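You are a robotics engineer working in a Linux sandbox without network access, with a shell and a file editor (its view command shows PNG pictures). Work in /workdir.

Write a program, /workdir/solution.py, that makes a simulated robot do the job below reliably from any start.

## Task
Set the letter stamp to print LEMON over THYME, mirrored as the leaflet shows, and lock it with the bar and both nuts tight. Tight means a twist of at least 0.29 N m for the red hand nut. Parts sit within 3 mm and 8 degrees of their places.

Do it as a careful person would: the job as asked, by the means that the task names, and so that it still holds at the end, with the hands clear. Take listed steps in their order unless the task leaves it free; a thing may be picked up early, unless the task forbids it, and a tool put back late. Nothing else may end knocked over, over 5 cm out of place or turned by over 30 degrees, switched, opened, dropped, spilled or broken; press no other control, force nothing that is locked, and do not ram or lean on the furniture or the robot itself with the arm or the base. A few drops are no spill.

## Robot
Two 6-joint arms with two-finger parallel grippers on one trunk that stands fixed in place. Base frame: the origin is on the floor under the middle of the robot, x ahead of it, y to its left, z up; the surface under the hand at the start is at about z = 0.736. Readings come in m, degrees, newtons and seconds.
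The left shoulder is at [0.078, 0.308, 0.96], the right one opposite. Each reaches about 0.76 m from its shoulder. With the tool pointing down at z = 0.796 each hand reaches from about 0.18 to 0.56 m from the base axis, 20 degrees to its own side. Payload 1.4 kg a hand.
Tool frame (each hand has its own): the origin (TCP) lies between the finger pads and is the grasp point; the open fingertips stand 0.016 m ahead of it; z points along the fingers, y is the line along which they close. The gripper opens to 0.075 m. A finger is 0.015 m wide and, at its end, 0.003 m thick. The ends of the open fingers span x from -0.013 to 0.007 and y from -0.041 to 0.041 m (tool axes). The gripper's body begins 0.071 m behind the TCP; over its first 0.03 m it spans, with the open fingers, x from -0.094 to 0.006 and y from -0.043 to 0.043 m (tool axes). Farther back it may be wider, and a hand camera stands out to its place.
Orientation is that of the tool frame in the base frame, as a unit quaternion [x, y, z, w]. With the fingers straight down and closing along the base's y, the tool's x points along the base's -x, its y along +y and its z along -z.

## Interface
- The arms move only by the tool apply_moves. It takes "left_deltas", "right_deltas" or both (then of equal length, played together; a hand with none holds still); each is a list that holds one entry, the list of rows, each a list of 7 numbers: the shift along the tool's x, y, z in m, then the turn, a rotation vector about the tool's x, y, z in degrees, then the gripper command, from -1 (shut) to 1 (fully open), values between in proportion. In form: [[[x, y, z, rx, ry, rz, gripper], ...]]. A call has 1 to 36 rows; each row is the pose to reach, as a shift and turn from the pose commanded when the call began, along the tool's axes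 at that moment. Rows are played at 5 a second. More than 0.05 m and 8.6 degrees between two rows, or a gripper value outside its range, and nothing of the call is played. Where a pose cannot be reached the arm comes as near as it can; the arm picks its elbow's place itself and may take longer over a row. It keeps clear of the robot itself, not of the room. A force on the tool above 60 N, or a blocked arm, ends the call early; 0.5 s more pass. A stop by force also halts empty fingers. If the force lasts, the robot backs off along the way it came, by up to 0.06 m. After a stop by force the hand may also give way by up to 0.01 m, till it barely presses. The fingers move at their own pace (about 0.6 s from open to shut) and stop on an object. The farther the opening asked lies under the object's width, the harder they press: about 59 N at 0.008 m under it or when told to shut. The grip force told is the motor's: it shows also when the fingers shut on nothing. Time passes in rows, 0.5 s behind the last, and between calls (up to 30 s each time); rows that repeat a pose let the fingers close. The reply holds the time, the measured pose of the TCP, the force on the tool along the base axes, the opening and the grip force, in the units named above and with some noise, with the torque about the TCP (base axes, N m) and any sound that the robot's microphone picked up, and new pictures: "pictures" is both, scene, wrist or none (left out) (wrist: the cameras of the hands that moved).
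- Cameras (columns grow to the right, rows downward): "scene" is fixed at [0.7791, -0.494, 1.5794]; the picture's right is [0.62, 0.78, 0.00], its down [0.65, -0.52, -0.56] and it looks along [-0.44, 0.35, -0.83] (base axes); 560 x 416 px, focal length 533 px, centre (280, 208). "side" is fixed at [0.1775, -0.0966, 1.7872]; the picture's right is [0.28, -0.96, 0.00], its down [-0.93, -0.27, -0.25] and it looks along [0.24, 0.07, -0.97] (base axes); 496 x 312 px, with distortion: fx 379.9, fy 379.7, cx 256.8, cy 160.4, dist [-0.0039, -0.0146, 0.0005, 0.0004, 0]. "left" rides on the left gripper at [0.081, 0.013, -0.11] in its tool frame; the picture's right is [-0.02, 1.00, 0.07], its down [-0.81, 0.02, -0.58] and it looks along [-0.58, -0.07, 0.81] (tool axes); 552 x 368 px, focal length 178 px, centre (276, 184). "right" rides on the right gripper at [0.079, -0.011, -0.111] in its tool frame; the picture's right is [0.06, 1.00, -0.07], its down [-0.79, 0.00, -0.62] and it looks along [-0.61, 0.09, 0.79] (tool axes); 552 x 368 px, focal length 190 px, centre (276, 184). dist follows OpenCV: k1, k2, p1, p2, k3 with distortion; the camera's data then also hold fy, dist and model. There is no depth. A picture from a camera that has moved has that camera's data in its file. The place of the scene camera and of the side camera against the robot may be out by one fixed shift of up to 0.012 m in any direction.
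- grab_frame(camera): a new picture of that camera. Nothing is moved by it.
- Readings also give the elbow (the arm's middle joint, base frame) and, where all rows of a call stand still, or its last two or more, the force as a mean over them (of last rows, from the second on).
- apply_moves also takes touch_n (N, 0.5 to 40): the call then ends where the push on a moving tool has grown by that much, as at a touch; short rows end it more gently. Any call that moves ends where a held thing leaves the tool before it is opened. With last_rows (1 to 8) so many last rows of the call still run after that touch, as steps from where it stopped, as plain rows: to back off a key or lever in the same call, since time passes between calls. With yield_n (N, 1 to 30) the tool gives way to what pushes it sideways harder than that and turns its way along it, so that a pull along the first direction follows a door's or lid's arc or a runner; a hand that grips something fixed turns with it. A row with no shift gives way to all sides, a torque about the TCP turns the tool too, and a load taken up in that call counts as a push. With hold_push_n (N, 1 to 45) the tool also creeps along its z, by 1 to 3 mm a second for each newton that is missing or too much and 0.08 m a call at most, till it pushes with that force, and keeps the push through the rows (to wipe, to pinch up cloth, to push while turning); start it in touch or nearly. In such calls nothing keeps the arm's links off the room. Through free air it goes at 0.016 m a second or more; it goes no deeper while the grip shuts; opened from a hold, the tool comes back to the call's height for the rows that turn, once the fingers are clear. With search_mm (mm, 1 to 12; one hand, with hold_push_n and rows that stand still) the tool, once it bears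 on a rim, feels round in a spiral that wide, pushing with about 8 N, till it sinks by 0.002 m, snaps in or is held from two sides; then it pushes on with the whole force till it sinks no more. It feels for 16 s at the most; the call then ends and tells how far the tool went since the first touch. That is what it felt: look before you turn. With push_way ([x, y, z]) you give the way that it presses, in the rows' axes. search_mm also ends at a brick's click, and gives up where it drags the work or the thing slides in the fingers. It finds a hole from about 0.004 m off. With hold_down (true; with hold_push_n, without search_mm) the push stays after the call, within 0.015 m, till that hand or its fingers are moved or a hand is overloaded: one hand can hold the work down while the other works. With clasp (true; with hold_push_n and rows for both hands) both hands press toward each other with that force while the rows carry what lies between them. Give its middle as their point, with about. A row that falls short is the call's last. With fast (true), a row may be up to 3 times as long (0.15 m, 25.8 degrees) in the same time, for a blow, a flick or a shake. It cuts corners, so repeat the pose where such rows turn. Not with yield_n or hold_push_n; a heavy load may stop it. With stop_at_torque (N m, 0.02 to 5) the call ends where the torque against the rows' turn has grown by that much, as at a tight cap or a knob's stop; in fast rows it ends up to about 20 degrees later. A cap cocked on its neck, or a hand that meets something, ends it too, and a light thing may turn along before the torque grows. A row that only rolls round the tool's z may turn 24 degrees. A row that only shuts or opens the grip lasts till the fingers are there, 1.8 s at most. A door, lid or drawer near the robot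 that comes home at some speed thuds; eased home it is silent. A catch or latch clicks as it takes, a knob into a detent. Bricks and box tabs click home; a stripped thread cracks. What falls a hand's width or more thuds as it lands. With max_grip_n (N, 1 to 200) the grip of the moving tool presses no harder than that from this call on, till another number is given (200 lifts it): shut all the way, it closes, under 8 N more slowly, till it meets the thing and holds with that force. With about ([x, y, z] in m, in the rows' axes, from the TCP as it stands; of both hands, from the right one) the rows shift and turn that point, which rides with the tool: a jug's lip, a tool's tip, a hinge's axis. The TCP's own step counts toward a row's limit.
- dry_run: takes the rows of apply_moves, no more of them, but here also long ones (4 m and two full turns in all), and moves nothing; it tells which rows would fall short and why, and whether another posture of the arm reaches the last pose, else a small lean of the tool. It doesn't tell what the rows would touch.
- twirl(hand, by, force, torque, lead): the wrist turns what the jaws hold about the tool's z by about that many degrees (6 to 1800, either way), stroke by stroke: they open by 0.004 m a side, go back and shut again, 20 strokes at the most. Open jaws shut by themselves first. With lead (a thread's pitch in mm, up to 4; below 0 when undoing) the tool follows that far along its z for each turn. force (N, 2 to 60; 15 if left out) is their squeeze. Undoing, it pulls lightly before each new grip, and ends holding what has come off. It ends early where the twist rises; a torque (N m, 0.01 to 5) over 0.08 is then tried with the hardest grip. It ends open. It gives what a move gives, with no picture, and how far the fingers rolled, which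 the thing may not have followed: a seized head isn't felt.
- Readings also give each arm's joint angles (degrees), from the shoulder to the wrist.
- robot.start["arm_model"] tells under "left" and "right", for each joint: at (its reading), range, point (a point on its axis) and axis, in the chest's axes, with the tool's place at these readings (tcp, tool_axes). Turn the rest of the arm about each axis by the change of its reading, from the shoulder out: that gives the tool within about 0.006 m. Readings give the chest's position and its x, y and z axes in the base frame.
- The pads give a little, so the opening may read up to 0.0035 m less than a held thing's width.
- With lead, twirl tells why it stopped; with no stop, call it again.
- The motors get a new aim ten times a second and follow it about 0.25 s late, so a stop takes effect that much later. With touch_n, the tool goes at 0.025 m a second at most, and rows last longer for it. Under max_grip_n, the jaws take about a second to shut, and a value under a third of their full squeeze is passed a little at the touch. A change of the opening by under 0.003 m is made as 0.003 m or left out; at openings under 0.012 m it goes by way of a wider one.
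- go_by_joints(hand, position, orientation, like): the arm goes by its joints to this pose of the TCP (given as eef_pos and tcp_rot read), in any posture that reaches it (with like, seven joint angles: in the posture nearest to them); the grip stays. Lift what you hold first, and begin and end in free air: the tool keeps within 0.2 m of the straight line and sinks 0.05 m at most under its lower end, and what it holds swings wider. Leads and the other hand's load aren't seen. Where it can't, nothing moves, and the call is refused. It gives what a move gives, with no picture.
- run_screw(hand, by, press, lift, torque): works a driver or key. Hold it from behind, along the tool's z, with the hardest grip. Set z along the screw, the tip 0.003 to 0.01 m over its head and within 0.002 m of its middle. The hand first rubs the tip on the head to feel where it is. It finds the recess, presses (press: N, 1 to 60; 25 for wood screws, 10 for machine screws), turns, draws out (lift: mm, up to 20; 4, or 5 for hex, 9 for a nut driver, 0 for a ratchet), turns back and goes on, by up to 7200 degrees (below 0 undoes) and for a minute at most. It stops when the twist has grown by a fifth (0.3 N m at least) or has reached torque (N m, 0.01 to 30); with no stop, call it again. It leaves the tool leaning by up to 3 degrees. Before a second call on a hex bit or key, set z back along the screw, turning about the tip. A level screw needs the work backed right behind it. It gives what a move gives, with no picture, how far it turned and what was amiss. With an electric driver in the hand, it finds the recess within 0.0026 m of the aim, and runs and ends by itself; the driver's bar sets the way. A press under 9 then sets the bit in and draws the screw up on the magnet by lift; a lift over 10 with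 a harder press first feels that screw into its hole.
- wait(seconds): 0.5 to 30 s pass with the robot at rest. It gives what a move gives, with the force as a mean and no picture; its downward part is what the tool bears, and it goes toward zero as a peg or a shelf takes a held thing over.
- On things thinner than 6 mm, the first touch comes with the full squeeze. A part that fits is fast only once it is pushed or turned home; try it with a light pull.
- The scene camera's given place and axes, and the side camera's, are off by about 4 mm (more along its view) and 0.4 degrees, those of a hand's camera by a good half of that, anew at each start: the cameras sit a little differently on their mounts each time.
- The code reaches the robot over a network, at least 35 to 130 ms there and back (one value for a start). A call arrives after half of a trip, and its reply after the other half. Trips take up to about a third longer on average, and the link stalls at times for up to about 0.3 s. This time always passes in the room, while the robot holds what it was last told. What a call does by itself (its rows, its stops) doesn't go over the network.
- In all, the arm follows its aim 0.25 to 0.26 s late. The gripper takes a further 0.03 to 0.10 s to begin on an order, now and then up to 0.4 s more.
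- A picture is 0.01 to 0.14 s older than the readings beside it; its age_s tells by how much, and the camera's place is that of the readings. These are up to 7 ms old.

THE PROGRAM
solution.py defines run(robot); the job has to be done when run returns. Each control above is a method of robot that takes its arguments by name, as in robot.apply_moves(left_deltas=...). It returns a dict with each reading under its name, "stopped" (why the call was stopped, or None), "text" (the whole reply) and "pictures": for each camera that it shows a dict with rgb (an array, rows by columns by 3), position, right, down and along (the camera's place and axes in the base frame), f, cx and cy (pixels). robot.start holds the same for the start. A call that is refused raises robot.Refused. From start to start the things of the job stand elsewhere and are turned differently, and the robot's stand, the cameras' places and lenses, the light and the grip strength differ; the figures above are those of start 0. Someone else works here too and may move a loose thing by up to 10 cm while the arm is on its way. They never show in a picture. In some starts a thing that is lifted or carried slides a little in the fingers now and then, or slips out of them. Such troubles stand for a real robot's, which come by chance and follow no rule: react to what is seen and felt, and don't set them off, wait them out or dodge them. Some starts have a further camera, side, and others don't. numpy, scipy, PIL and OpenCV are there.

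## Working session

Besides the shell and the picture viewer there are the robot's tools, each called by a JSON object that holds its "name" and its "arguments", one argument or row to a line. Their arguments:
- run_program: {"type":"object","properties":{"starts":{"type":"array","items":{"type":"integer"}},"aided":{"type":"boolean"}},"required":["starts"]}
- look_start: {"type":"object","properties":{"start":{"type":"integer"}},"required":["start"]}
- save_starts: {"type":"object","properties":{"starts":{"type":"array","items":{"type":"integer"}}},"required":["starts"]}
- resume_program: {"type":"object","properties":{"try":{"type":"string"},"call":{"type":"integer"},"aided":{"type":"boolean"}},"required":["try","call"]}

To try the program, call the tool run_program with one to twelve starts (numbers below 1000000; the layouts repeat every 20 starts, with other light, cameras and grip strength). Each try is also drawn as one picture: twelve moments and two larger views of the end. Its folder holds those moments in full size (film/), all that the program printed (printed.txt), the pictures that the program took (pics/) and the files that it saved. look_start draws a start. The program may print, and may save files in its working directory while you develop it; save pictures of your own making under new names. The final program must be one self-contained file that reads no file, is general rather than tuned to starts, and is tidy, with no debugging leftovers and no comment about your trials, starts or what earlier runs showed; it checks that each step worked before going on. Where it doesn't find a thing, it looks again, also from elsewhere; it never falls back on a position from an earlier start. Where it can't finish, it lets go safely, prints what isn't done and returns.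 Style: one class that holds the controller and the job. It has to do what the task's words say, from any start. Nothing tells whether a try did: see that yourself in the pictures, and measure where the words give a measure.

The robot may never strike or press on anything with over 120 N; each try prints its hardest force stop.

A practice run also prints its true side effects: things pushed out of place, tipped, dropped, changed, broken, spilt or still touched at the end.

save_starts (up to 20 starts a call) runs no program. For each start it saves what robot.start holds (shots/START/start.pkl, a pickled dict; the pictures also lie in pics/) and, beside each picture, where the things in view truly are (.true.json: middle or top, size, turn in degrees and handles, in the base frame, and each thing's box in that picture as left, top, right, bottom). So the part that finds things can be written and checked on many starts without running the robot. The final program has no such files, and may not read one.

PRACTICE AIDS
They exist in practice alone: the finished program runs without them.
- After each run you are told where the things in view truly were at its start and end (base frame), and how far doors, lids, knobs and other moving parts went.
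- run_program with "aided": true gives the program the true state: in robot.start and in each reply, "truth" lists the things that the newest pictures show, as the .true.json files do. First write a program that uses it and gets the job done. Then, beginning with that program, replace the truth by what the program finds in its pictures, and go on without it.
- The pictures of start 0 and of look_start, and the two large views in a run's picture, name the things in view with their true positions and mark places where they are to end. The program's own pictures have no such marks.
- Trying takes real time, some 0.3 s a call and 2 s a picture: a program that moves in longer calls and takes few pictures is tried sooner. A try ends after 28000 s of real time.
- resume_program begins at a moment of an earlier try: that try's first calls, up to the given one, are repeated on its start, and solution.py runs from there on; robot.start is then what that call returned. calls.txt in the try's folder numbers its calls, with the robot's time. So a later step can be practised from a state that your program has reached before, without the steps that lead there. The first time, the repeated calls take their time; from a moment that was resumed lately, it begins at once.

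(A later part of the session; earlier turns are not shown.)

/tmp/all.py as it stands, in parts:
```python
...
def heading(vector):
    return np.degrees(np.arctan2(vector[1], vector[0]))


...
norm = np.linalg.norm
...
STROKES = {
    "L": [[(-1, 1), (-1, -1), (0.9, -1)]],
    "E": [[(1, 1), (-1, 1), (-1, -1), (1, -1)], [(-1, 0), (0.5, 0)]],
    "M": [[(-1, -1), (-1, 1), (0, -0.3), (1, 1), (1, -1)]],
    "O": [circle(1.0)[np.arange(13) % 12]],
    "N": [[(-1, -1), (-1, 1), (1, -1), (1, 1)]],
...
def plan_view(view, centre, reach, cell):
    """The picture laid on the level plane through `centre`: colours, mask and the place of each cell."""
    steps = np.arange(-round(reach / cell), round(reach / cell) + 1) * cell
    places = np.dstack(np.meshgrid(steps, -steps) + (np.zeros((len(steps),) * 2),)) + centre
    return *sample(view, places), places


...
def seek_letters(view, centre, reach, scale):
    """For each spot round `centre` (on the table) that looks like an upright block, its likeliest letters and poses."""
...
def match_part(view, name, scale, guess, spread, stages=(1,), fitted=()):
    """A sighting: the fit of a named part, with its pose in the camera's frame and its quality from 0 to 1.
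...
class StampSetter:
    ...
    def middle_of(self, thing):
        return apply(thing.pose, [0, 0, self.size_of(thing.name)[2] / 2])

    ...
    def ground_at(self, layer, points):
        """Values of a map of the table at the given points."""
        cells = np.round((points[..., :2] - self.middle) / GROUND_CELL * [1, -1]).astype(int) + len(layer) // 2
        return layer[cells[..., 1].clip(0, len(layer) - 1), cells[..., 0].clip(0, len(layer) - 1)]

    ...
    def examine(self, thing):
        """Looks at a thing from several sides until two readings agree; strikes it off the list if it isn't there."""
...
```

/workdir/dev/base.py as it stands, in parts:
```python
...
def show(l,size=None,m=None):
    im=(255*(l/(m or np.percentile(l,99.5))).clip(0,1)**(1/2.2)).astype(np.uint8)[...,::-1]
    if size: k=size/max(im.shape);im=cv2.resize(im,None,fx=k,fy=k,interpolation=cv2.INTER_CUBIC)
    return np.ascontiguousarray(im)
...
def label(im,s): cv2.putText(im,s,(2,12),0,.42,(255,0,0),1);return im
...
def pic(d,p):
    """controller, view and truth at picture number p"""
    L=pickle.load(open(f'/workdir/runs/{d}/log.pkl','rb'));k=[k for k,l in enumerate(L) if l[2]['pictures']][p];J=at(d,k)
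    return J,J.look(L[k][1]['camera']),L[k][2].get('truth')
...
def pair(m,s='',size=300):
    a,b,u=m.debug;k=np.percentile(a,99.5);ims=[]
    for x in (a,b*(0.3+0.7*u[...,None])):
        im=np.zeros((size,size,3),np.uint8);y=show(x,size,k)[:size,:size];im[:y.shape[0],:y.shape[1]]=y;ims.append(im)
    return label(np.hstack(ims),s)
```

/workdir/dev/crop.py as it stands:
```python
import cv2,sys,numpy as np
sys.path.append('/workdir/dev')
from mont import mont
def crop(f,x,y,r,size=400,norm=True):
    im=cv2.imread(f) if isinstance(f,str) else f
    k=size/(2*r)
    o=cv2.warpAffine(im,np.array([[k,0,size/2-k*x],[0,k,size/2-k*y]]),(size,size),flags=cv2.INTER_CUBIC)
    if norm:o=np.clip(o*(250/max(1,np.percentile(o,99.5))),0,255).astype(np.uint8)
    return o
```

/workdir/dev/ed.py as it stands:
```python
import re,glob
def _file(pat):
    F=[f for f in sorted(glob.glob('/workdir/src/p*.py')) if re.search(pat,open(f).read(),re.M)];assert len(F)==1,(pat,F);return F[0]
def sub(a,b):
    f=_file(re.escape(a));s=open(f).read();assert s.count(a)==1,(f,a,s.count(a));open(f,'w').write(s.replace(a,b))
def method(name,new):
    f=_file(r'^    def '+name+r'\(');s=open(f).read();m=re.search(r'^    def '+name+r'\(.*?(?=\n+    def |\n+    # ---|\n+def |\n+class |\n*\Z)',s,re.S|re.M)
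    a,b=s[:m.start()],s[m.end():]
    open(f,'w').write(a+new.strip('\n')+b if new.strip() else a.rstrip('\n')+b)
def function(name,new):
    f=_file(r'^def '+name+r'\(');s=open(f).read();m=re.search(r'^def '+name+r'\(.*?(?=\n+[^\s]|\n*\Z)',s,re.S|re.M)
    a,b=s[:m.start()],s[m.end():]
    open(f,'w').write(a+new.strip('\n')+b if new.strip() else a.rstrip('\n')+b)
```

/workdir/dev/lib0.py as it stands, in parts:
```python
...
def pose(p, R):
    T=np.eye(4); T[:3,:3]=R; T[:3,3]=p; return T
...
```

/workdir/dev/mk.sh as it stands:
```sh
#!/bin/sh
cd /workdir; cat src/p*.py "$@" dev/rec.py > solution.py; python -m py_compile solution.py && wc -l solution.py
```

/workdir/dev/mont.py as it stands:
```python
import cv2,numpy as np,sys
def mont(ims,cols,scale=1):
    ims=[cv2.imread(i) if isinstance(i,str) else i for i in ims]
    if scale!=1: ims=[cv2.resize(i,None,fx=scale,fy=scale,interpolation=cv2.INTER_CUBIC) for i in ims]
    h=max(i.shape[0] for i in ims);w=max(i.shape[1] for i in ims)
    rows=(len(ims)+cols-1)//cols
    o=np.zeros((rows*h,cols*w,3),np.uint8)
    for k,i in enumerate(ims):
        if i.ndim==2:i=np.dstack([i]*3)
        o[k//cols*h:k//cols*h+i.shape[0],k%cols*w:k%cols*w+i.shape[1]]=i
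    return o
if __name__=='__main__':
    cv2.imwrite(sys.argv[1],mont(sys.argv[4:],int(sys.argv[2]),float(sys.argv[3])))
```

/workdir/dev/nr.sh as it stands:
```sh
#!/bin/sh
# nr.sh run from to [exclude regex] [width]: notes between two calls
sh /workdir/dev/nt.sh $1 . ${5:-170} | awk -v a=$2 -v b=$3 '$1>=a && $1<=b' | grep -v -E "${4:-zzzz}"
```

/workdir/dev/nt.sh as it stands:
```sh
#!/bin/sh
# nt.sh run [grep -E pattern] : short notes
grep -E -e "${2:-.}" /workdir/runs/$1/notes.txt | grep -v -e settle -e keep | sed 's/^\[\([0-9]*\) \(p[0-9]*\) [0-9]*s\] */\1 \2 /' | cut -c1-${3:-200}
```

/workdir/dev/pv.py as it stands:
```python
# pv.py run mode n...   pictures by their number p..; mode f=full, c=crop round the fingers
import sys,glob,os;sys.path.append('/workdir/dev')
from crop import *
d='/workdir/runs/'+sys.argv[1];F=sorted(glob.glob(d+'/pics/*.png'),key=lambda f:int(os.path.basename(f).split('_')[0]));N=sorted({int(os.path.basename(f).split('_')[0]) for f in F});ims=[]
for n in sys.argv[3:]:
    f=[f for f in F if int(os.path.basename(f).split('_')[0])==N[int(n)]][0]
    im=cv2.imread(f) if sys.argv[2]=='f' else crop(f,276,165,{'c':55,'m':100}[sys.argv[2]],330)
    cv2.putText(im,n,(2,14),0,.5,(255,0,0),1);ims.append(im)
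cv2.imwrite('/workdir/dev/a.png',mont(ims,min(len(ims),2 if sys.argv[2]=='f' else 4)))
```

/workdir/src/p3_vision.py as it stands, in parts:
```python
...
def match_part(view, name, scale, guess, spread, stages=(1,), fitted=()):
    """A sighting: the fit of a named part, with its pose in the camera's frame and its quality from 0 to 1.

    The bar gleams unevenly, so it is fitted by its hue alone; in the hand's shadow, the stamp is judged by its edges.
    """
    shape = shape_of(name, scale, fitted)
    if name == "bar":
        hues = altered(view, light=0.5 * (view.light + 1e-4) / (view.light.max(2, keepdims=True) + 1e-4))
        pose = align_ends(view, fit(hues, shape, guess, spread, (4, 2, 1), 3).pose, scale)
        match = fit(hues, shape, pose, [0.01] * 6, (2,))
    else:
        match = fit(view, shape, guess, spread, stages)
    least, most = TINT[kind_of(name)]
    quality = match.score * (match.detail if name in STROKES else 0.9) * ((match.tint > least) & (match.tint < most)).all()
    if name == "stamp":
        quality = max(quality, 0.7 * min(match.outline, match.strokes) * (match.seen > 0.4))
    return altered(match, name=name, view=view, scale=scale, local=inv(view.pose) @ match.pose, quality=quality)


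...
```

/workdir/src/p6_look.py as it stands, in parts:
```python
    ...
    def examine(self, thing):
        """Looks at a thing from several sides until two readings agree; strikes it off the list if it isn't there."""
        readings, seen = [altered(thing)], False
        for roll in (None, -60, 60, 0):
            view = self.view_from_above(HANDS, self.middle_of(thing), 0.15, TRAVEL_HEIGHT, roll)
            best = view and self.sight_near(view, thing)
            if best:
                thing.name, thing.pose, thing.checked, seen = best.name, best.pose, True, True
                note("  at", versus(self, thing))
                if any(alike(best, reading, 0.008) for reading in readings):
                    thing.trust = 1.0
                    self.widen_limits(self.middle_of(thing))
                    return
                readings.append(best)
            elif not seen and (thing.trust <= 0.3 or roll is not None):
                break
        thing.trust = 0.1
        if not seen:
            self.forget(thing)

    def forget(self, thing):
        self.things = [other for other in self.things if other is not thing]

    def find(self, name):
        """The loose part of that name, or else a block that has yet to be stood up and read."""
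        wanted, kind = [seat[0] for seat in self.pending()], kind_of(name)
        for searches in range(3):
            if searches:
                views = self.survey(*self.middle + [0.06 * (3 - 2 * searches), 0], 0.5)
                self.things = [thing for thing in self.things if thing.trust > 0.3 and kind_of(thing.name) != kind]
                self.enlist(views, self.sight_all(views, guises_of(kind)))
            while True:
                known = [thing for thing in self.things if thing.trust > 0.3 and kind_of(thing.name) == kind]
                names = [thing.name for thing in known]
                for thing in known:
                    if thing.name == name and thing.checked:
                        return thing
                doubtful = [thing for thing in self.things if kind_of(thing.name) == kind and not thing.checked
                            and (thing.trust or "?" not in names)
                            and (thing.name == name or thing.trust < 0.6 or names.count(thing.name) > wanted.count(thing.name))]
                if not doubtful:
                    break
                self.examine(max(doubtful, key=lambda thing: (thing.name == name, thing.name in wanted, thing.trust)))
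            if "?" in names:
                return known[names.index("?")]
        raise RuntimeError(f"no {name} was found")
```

```bash
cd /workdir; cat > dev/t75.py <<'E'
exec(open('/workdir/dev/base.py').read())
d='044_start217';ims=[]
for p in (170,175,178,179,180):
    J,v,t=pic(d,p)
    c=np.array([0.437,-0.451,J.table])
    light,clear,pl=plan_view(v,c+[0,0,0.025],0.05,0.0005)
    ims.append(label(show(light,300),str(p)))
    sp=seek_letters(v,c,0.02,J.scale)
    print(p,[[ (n,np.round(po[:2,3],3)) for n,po in s] for s in sp])
    for s in sp:
        for n,po in s:
            m=match_part(v,n,J.scale,po,(6,6,.2,.1,.1,10))
            print('   ',n,m.score,m.detail,m.strokes,m.outline,m.tint,m.quality)
    print([ (x['name'],x['centre']) for x in t or [] if norm(np.array(x['centre'][:2])-c[:2])<0.05])
cv2.imwrite('/workdir/dev/a.png',mont(ims,5))
E
python3 dev/t75.py; cp dev/a.png dev/b.png; python3 dev/pv.py 044_start217 f 170 175
```

```text
170 [[('E', array([ 0.43, -0.45])), ('A', array([ 0.44, -0.45]))], [('T', array([ 0.44, -0.44])), ('Y', array([ 0.44, -0.44])), ('L', array([ 0.43, -0.44]))], [('T', array([ 0.43, -0.47])), ('L', array([ 0.43, -0.47])), ('Y', array([ 0.43, -0.47])), ('L', array([ 0.44, -0.47]))]]
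    E 0.5638832195261709 0.6773809790611267 0.6771714091300964 0.25035378336906433 [ 0.34 -0.26] 0.3819637673187779
    A 0.16166901241657305 0.5001048445701599 0.27476707100868225 0.12087711691856384 [ 0.35 -0.28] 0.08085145632640152
    T 0.21583264221735443 0.6079461574554443 0.15648958086967468 0.16162192821502686 [ 0.38 -0.32] 0.13121462548949633
    Y 0.4061074481633552 0.5091314315795898 0.3279672861099243 0.21401600539684296 [ 0.38 -0.29] 0.20676206645854311
    L 0.38675537201413235 0.38561391830444336 0.19212794303894043 0.19056136906147003 [ 0.38 -0.33] 0.14913825442766224
    T 0.0 0.6017965078353882 0.04692835360765457 0.19170105457305908 [ 0.36 -0.36] 0.0
    L 0.0 0.48270535469055176 0.03274008259177208 0.1093718558549881 [ 0.36 -0.36] 0.0
    Y 0.0 0.1943736970424652 0.2106717973947525 0.13038867712020874 [ 0.36 -0.34] 0.0
    L 0.0 0.40204694867134094 -0.019044434651732445 0.24621818959712982 [ 0.36 -0.35] 0.0
[('letter e block', [0.435, -0.451, 0.767])]
175 [[('E', array([ 0.44, -0.45]))], [('T', array([ 0.42, -0.46])), ('L', array([ 0.43, -0.46])), ('E', array([ 0.43, -0.46])), ('Y', array([ 0.42, -0.46]))], [('T', array([ 0.45, -0.45])), ('Y', array([ 0.44, -0.45])), ('L', array([ 0.45, -0.45])), ('L', array([ 0.44, -0.46]))]]
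    E 0.8500381390964405 0.921549379825592 0.8707652688026428 0.5983231067657471 [ 0.34 -0.27] 0.7833521199124251
    T 0.0 0.6706440448760986 0.11330912262201309 0.04054775461554527 [ 0.35 -0.34] 0.0
    L 0.27627210103848276 0.6764460206031799 0.38912463188171387 0.15725311636924744 [ 0.36 -0.34] 0.1868831633511613
    E 0.16330274675959666 0.7068906426429749 0.21887527406215668 0.0972033143043518 [ 0.36 -0.34] 0.11543718360225426
    Y 0.23180471118821777 0.5092271566390991 0.2153969556093216 -0.06011868640780449 [ 0.35 -0.33] 0.1180412539739237
    T 0.16494894700878893 0.5196943879127502 0.027194848284125328 0.0016911507118493319 [ 0.35 -0.33] 0.08572304205258524
    Y 0.27002503197428374 0.7122881412506104 0.43244269490242004 0.093103788793087 [ 0.35 -0.32] 0.1923356281160992
    L 0.1821294766981969 0.47258058190345764 0.1144678071141243 0.1825353354215622 [ 0.34 -0.3 ] 0.08607085407980612
    L 0.014934301149160167 0.31688204407691956 -0.008728264831006527 0.02242002636194229 [ 0.36 -0.34] 0.004732411875006163
[('letter e block', [0.435, -0.451, 0.767])]
178 [[('L', array([ 0.46, -0.43])), ('L', array([ 0.46, -0.43])), ('E', array([ 0.46, -0.43]))], [('T', array([ 0.45, -0.45])), ('Y', array([ 0.45, -0.45])), ('L', array([ 0.45, -0.45])), ('L', array([ 0.45, -0.46]))]]
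    L 0.0 0.58663409948349 0.3612201511859894 -0.0014911636244505644 [ 0.37 -0.36] 0.0
    L 0.11900395700397992 0.33487001061439514 0.36616426706314087 0.07312285155057907 [ 0.37 -0.37] 0.039850856345077776
    E 0.0 0.5048865079879761 0.24360564351081848 0.04259014502167702 [ 0.37 -0.36] 0.0
    T 0.16488359779218942 0.5050272941589355 0.12466464191675186 0.04942464083433151 [ 0.38 -0.36] 0.08327071724417966
    Y 0.29863517859032207 0.40588223934173584 0.41926851868629456 0.11788675934076309 [ 0.4  -0.36] 0.12121071503245913
    L 0.07254285976676167 0.41502538323402405 0.09690459817647934 0.07197492569684982 [ 0.39 -0.37] 0.030107128175592326
    L 0.30618233468769107 0.22837892174720764 0.206001877784729 -0.02624591439962387 [ 0.38 -0.34] 0.06992559145401754
[('letter e block', [0.435, -0.451, 0.767])]
179 []
[('letter e block', [0.435, -0.451, 0.767])]
180 []
[('letter e block', [0.435, -0.451, 0.767])]
```

View /workdir/dev/a.png

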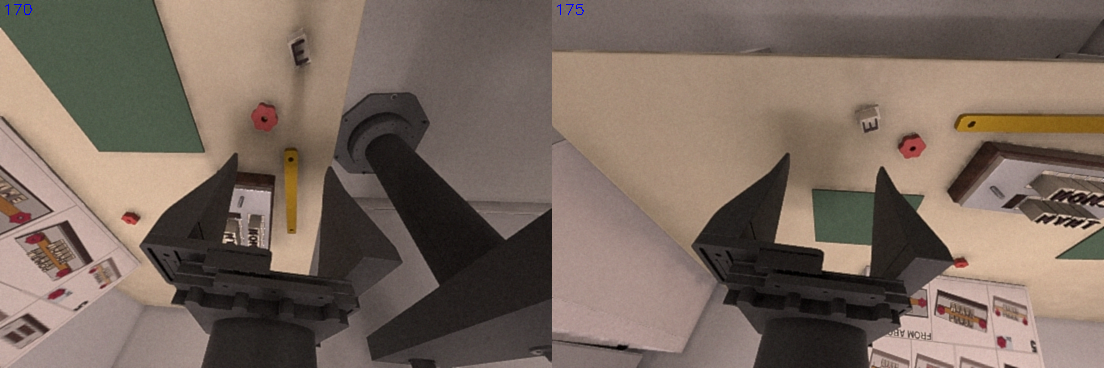

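```bash
cd /workdir; sed -n 1,200p src/p3_vision.py
```

```text
# ---------------------------------------------------------------- pictures

LINEAR_LIGHT = ((np.arange(256) / 255) ** 2.2).astype(np.float32)
FAINT_EDGE = 0.02


def blur(image, sigma):
    return cv2.GaussianBlur(image, (0, 0), sigma).reshape(image.shape)


def disc(radius):
    return cv2.getStructuringElement(cv2.MORPH_ELLIPSE, (2 * radius + 1,) * 2)


def masked_blur(image, mask, sigma, elsewhere=None):
    """Local mean of a colour image over the pixels of the mask alone."""
    weight = mask.astype(np.float32)[..., None]
    return (blur(image * weight, sigma) + 0.01 * (image if elsewhere is None else elsewhere)) / (blur(weight, sigma) + 0.01)


def fill_in(image, mask, sigma):
    """The colours under the mask, carried out over the whole image."""
    overall = image[mask].mean(0) if mask.any() else image.mean((0, 1))
    return masked_blur(image, mask, sigma, masked_blur(image, mask, 3 * sigma, overall))


def correlation(a, b):
    if len(a) < 8:
        return 0.0
    a, b = a - a.mean(), b - b.mean()
    return float(a @ b / (norm(a) * norm(b) + 1e-9))


def edge_field(image, faint=0.0):
    """The edges' directions at each pixel as vectors of the doubled angle; with `faint`, stronger edges all count alike."""
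    across, down = (cv2.Scharr(image, -1, *way, scale=1 / 32).reshape(*image.shape[:2], -1) for way in ((1, 0), (0, 1)))
    field = np.dstack([(across**2 - down**2).mean(2), (2 * across * down).mean(2)])
    return field / ((across**2 + down**2).mean(2, keepdims=True) + faint**2) if faint else field


def edge_support(light, cover, mask):
    """Share of the edges of a drawn region along which the picture has edges too."""
    drawn = edge_field(cover)[mask]
    return float((drawn * edge_field(np.log(light + 0.004), FAINT_EDGE)[mask]).sum() / (norm(drawn, axis=1).sum() + 1e-6))


def camera_pose(picture):
    u, _, v = np.linalg.svd(np.array([picture["right"], picture["down"], picture["along"]]).T)
    pose = shift(*picture["position"])
    pose[:3, :3] = u @ v
    return pose


def make_view(picture, pose):
    """A picture in linear light, with its lens, its pose and the mask of what is not hidden."""
    lens = np.array([[picture["f"], 0, picture["cx"] - 0.5], [0, picture["f"], picture["cy"] - 0.5], [0, 0, 1]])
    light = blur(LINEAR_LIGHT[np.asarray(picture["rgb"])], 0.7)
    return SimpleNamespace(light=light, lens=lens, pose=pose, clear=np.ones(light.shape[:2], np.uint8))


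def altered(record, **changes):
    return SimpleNamespace(**{**vars(record), **changes})


def shrink(view, factor):
    if factor == 1:
        return view
    light = blur(view.light, 0.75 * factor)[::factor, ::factor]
    clear = cv2.erode(view.clear, disc(factor))[::factor, ::factor]
    return SimpleNamespace(light=light, clear=clear, pose=view.pose, lens=view.lens / [[factor], [factor], [1]])


def project(lens, points):
    """Pixels of points that are given in the camera's frame."""
    return (points / np.maximum(points[..., 2:], 0.005))[..., :2] * lens[0, 0] + lens[:2, 2]


def hide(view, corners):
    """Takes a convex body out of a view's mask."""
    hull = cv2.convexHull(np.round(project(view.lens, apply(inv(view.pose), corners))).astype(np.int32))
    cv2.fillConvexPoly(view.clear, hull, 0)
    cv2.polylines(view.clear, [hull], True, 0, 3)


def render(shape, pose, lens, size, fine):
    """Number of the face (from 1) at each pixel, on a grid `fine` times finer; pose is in the camera's frame."""
    eye = inv(pose)[:3, 3]
    corners = np.round(((project(lens, apply(pose, shape.points)) + 0.5) * fine - 0.5) * 16).astype(np.int32)
    image = np.zeros((size[1] * fine, size[0] * fine), np.uint16)
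    order = np.argsort(-abs(shape.levels - eye[2]), kind="stable")
    for k in order[(shape.normals @ eye > shape.offsets)[order]]:
        cv2.fillPoly(image, [corners[shape.first[k]:shape.first[k + 1]]], int(k) + 1, shift=4)
    return image


def compare(view, shape, pose, softness):
    """Renders a shape at a pose and compares it with the picture; None where too little of it is in view.

    The background is carried in from around the shape, and each shade gets the colour that suits the picture
    best. `slopes` tells how the rendering changes as the shape moves, bright areas bleed and edges soften.
    """
    pose = inv(view.pose) @ pose
    points = apply(pose, shape.points)
    corners = project(view.lens, points)
    low = np.maximum(corners.min(0).astype(int) - 8, 0)
    high = np.minimum(corners.max(0).astype(int) + 9, view.clear.shape[::-1])
    if (high - low).min() < 14 or points[:, 2].min() < 0.006:
        return None
    size, window = tuple((high - low).tolist()), np.s_[low[1]:high[1], low[0]:high[0]]
    light, clear, lens = view.light[window], view.clear[window] > 0, view.lens.copy()
    lens[:2, 2] -= low
    fine = 7 if size[0] * size[1] < 10000 else 5
    faces = render(shape, pose, lens, size, fine)
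    shades = np.append(0, shape.shade + 1).astype(np.uint8).take(faces)
    cover = np.dstack([cv2.resize(cv2.inRange(shades, k, k), size, interpolation=cv2.INTER_AREA)
                       for k in range(len(shape.colours) + 1)])
    near = cv2.dilate((cover[..., 0] < 200).astype(np.uint8), disc(2)) > 0
    used = near & clear
    if used.sum() < 40:
        return None

    cover = blur(cover.astype(np.float32) / 255, softness**0.5)
    behind = fill_in(light, clear & ~near, 1.5)
    gain = 1 / (np.maximum(masked_blur(light, clear, 3.0).mean(2, keepdims=True), 0.3 * light[used].mean()) + 0.003)
    known, largest = cover[..., :1] * behind, 1 + cover[..., 1:].sum((0, 1)).argmax()
    pure = cv2.erode(((cover[..., largest] > 0.9) & clear).astype(np.uint8), disc(1)) > 0
    if pure.sum() > 150:
        known = known + cover[..., [largest]] * (fill_in(light, pure, 3.0) - light[pure].mean(0))
    share, rest = (cover[..., 1:] * gain)[used], ((light - known) * gain)[used]
    ridge = 0.01 * gain.mean()**2
    colours = np.linalg.solve(share.T @ share + ridge * np.eye(share.shape[1]), share.T @ rest + ridge * light[used].mean(0))
    dark = shape.colours.max(1) < 0.3
    body = np.average(colours[~dark], 0, share.sum(0)[~dark] + 1e-6).clip(0.001)
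    colours[dark] = np.minimum(colours[dark], 0.35 * body.max())
    model = known + cover[..., 1:] @ np.maximum(colours, 0).astype(np.float32)
    error, contrast = (((image - masked_blur(image, used, 2.0)) * gain)[used] for image in (light - model, light - behind))

    face = faces[fine // 2::fine, fine // 2::fine].astype(int) - 1
    rays = np.dstack([*np.meshgrid(*map(np.arange, size)), np.ones(face.shape)]) @ inv(lens).T
    facing = np.minimum((rays * (shape.normals @ pose[:3, :3].T)[face]).sum(2), -1e-6)
    depth = np.where(face >= 0, (shape.offsets - shape.normals @ inv(pose)[:3, 3])[face] / facing, np.inf)
    depth = cv2.erode(depth.clip(points[:, 2].min(), points[:, 2].max()), disc(2))[used][:, None, None]
    rays = rays[used][:, None]
    across, down = ((cv2.Scharr(model, -1, *way, scale=1 / 32) * gain)[used] for way in ((1, 0), (0, 1)))
    push = np.dstack([-across, -down, across * rays[..., 0] + down * rays[..., 1]]) * lens[0, 0] / depth
    twist = np.cross(rays * depth - pose[:3, 3], push)
    slopes = np.dstack([push @ view.pose[:3, :3].T * MM, np.radians(twist @ view.pose[:3, :3].T),
                        np.hypot(across, down), (cv2.Laplacian(model, -1) * gain)[used]])
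    marks = used & (cover[..., 1:][..., dark].sum(2) > 0.05) & (cover[..., 0] < 0.15)
    detail = correlation(light[marks].sum(1), model[marks].sum(1))
    compare.debug = (light, model, used)  #dev
    return SimpleNamespace(error=error, contrast=contrast, slopes=slopes.reshape(-1, 8), seen=used.sum() / near.sum(),
                           detail=detail, tint=np.log(body[::2] / body[1]), outline=edge_support(light, cover[..., 0], clear),
                           strokes=edge_support(light, cover[..., 1:][..., dark].sum(2), clear))


def fit(view, shape, guess, spread, stages=(1,), steps=7):
    """Moves a shape until its rendering matches the picture, which is first shrunk by each factor of `stages`.

    `spread` is how far the guess may be off, in mm and degrees along the axes of the view's frame. The result
    holds the pose, the share of the local contrast that it explains, and how firmly the picture fixes the pose.
    """
    result = SimpleNamespace(pose=guess, score=0.0, firmness=np.zeros((6, 6)), seen=0.0, detail=0.0, outline=0.0, strokes=0.0, tint=np.zeros(2))
    prior, moved = np.diag(np.append(1 / np.square(spread), [0, 0])), np.zeros(8)
    for factor in stages:
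        small, softness = shrink(view, factor), 0.9
        for _ in range(steps * factor):
            match = compare(small, shape, result.pose, softness)
            if match is None:
                result.score = 0.0
                break
            misfit = (match.error**2).mean(1)
            weight = np.repeat(1 / (1 + misfit / (8 * misfit.mean() + 1e-9)), 3) / (30 * misfit.mean() + 1e-4)
            normal = match.slopes.T @ (match.slopes * weight[:, None]) + np.diag([0] * 6 + [10, 10])
            step = np.linalg.solve(normal + prior, match.slopes.T @ (match.error.ravel() * weight) - prior @ moved)
            moved += step
            softness = np.clip(softness + 2 * step[7], 0.45, 1.6)
            result.pose = (shift(*guess[:3, 3]) @ from_vector(moved[:6] * [MM, MM, MM, 1, 1, 1])
                           @ shift(*-guess[:3, 3]) @ guess)
            unexplained = match.error.ravel() - match.slopes[:, 6:] @ step[6:].clip(-0.25, 0.25)
            result.score = max(0.0, 1 - (unexplained**2).sum() / ((match.contrast**2).sum() + 1e-9))
            result.firmness = normal[:6, :6] - normal[:6, 6:] @ inv(normal[6:, 6:]) @ normal[6:, :6]
            result.seen, result.detail, result.tint = match.seen, match.detail, match.tint
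            result.outline, result.strokes = match.outline, match.strokes
            result.debug = compare.debug  #dev
            if step[:6] @ result.firmness @ step[:6] < 0.1 / factor:
                break
    return result


def sample(view, places):
    """A picture's colours and mask at a table of points."""
    pixels = project(view.lens, apply(inv(view.pose), places)).astype(np.float32)
    light = cv2.remap(view.light, pixels, None, cv2.INTER_LINEAR, borderMode=cv2.BORDER_REPLICATE)
    return light + 0.002, cv2.remap(view.clear, pixels, None, cv2.INTER_NEAREST) > 0


def plan_view(view, centre, reach, cell):
    """The picture laid on the level plane through `centre`: colours, mask and the place of each cell."""
```

```bash
cd /workdir; cat > dev/t75.py <<'E'
exec(open('/workdir/dev/base.py').read())
d='044_start217';ims=[]
for p in (170,175):
    J,v,t=pic(d,p)
    c=np.array([0.437,-0.451,J.table])
    sp=seek_letters(v,c,0.02,J.scale)
    n,po=sp[0][0]
    m=match_part(v,n,J.scale,po,(6,6,.2,.1,.1,10))
    ims.append(pair(m,str(p)));print(heading(m.pose[:,0]),heading(po[:,0]))
    m=match_part(v,n,J.scale,m.pose,(6,6,.2,.1,.1,10))
    ims.append(pair(m,str(p)));print(heading(m.pose[:,0]),m.quality,m.outline)
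    print([ x for x in t or [] if norm(np.array(x['centre'][:2])-c[:2])<0.05])
cv2.imwrite('/workdir/dev/a.png',mont(ims,2))
E
python3 dev/t75.py
```

```text
17.012230877840388 12.0
17.509221840888827 0.3728283755264646 0.24981939792633057
[{'name': 'letter e block', 'centre': [0.435, -0.451, 0.767], 'size': [0.014, 0.025, 0.034], 'yaw': 17.0, 'tilt': 0, 'foot_top_z': [0.75, 0.784]}]
17.34732251534189 24.000000000000004
17.229325525370683 0.7749889129389281 0.6096928119659424
[{'name': 'letter e block', 'centre': [0.435, -0.451, 0.767], 'size': [0.014, 0.025, 0.034], 'yaw': 17.0, 'tilt': 0, 'foot_top_z': [0.75, 0.784]}]
```

View /workdir/dev/a.png

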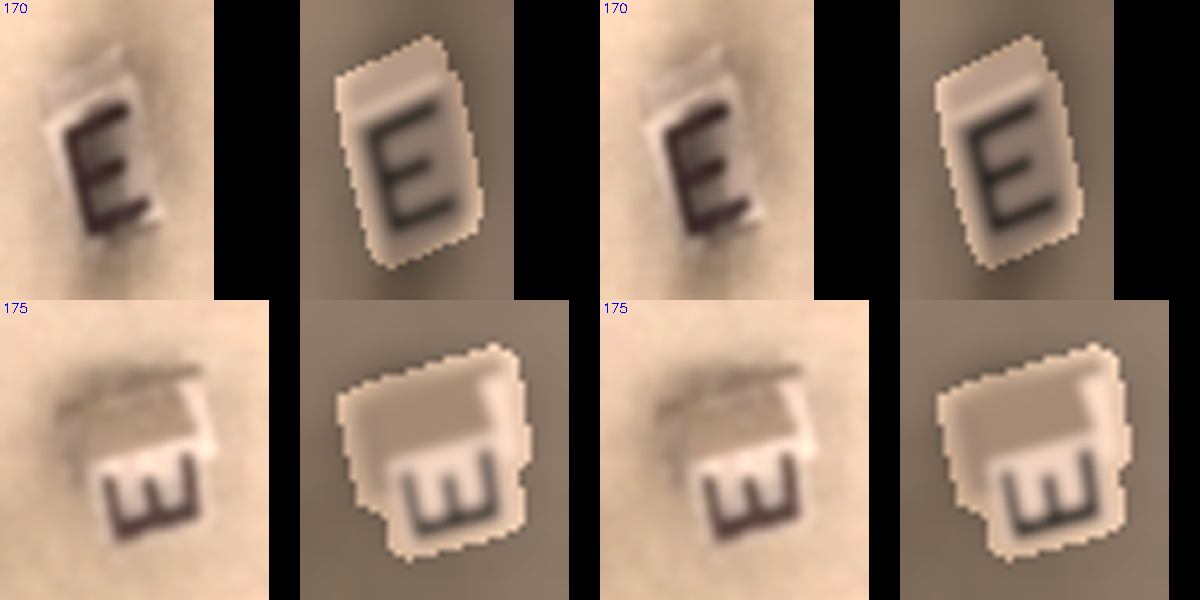

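```bash
cd /workdir; cat > /tmp/e.py <<'E'
exec(open('/workdir/dev/ed.py').read())
sub('''            elif not seen and (thing.trust <= 0.3 or roll is not None):
                break''','''            elif not seen and (roll is not None or thing.trust <= 0.3 and self.footing_at(thing) < 0.016):
                break''')
sub('''    def forget(self, thing):''','''    def footing_at(self, thing):
        return self.ground_at(self.ground.footing, self.middle_of(thing))

    def forget(self, thing):''')
sub('''                self.examine(max(doubtful, key=lambda thing: (thing.name == name, thing.name in wanted, thing.trust)))''',
'''                self.examine(max(doubtful, key=lambda thing: (thing.name == name, thing.name in wanted,
                                                              thing.trust + self.footing_at(thing))))''')
E
python3 /tmp/e.py; sh dev/mk.sh; sh dev/nr.sh 043_start113 965 1015 "settle" 200 | head -60
```

```text
2200 solution.py
965 p273 touch 1.25 pressed 6.25 [7.6 -4 9.6]
967 p274 confirm bar [0.79 0.79] 0.87 0 0.99 [0 1.5 -0.01 -0.01 0.02 0.02]
969 p274 grip 16.6 17.07 60.3 [-0.65 0 1]
971 p275 load 0.89 [4.5 -0.61 -1.1 -0.03 0.05 -0.06] 0 0.97
973 p276 load 0.9 [0.03 0.36 0.03 0.01 0.12 -0.29] 0 0.98
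975 p276 touch -2.97 pressed 2.03 [-0.6 -1 5.8]
976 p276 touch -3.19 pressed 5.81 [-8.6 3.3 13.1]
983 p277 confirm bar [0.85 0.85] 0.95 0 1 [-5.3 -0.24 -0.04 0 0.03 0.03]
983 p277 berth 1.84 work [5.8] [0.4 -0.12] -80.37 from [0.4 -0.12] -80.37 None 0 []
983 p277 plan bar right cost 4.83 take 2.05 grip 58 slack 0 tilt 7.09 direct
986 p278 confirm bar [0 0] 0.95 0 1 [-2.2 -0.21 -0.02 -0 0.02 0.02]
986 p278 SETBACK a part was not in its place
986 p278 berth 1.84 work [5.8] [0.4 -0.12] -80.37 from [0.4 -0.12] -80.37 None 0 []
988 p279 near bar 0.02 [[bar 0.79]]
988 p279 at (-0,-5,8;-0)
992 p280 near bar 0.02 [[bar 0.81]]
992 p280 at (-7,-4,8;-0)
992 p280 plan bar right cost 7.01 take 4.24 grip 58 slack 0 tilt 7.01 direct
995 p281 confirm bar [0 0] 0.95 0 1 [2.8 -1.8 0.02 0 0.01 0.45]
995 p281 SETBACK a part was not in its place
995 p281 berth 1.84 work [5.8] [0.4 -0.12] -80.37 from [0.4 -0.12] -80.37 None 0 []
997 p282 near bar 0.02 [[bar 0.8]]
997 p282 at (-5,-3,8;-0)
997 p282 plan bar right cost 9.43 take 6.65 grip 58 slack 0 tilt 6.99 direct
1000 p283 confirm bar [0 0] 0.94 0 1 [3.9 -0.91 0.05 0 -0 0.43]
1000 p283 SETBACK a part was not in its place
1000 p283 berth 1.84 work [5.8] [0.4 -0.12] -80.37 from [0.4 -0.12] -80.37 None 0 []
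1002 p284 near bar 0.02 [[bar 0.81] [bar 0.75]]
1002 p284 at (-5,-4,8;-0)
1002 p284 plan bar right cost 12.05 take 9.28 grip 58 slack 0 tilt 7.01 direct
1005 p285 confirm bar [0 0] 0.95 0 1 [3.8 -0.67 0.05 0.01 0 0.31]
1005 p285 SETBACK a part was not in its place
1005 p285 berth 1.84 work [5.8] [0.4 -0.12] -80.37 from [0.4 -0.12] -80.37 None 0 []
1007 p286 near bar 0.02 [[bar 0.81] [bar 0.76]]
1007 p286 at (-5,-4,8;-0)
1007 p286 plan bar right cost 14.82 take 12.04 grip 58 slack 0 tilt 7.02 direct
1010 p287 confirm bar [0 0] 0.94 0 1 [3.8 -0.98 0.03 0 0 0.28]
1010 p287 SETBACK a part was not in its place
1010 p287 berth 1.84 work [5.8] [0.4 -0.12] -80.37 from [0.4 -0.12] -80.37 None 0 []
1012 p288 near bar 0.02 [[bar 0.81]]
1012 p288 at (-4,-4,8;-1)
1012 p288 plan bar right cost 15.23 take 0.28 grip 35 slack 0 tilt 29.98 [0.5 -0.13]
1015 p289 confirm bar [0.87 0.87] 0.97 0 1 [-4.7 -0.88 0.03 0 0.02 0.16]
```

```bash
cd /workdir; grep -n -A3 "^TINT" src/*.py; cat > dev/t75.py <<'E'
exec(open('/workdir/dev/base.py').read())
d='043_start113';ims=[]
for p in (278,281,289):
    J,v,t=pic(d,p)
    b=[x for x in J.things if x.name=='bar'][0]
    m=match_part(v,'bar',J.scale,b.pose,(6,6,.2,.1,.1,10))
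    print(p,m.score,m.tint,m.outline)
E
python3 dev/t75.py; python3 dev/pv.py 043_start113 f 278 289
```

```text
src/p2_shapes.py:59:TINT = {"block": [(-0.35, -0.95), (0.65, 0.25)], "nut": [(1.1, -9), (5, 2)], "bar": [(-0.2, -9), (1.3, -0.7)],
src/p2_shapes.py-60-        "stamp": [(-1, -1), (1, 1)]}
src/p2_shapes.py-61-
src/p2_shapes.py-62-
278 0.9548527018146229 [ 0.1  -0.65] 0.793303906917572
281 0.9495413919387163 [ 0.11 -0.6 ] 0.8031628727912903
289 0.9698020497168888 [ 0.62 -3.78] 0.9908562302589417
```

View /workdir/dev/a.png

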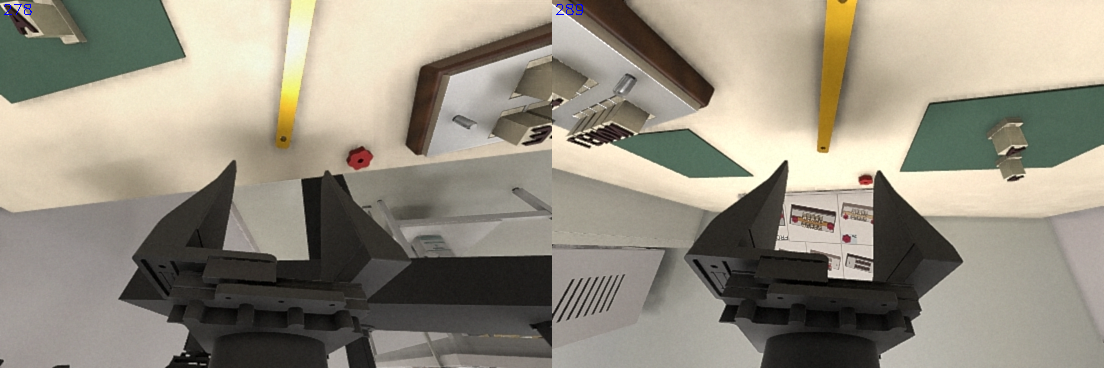

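```bash
cd /workdir; cat > /tmp/e.py <<'E'
exec(open('/workdir/dev/ed.py').read())
sub('''    quality = match.score * (match.detail if name in STROKES else 0.9) * ((match.tint > least) & (match.tint < most)).all()
''','''    tinted = ((match.tint > least) & (match.tint < most)).all() or name == "bar" and match.score * match.outline > 0.6
    quality = match.score * (match.detail if name in STROKES else 0.9) * tinted
''')
E
python3 /tmp/e.py; sh dev/mk.sh
```

```text
2201 solution.py
```

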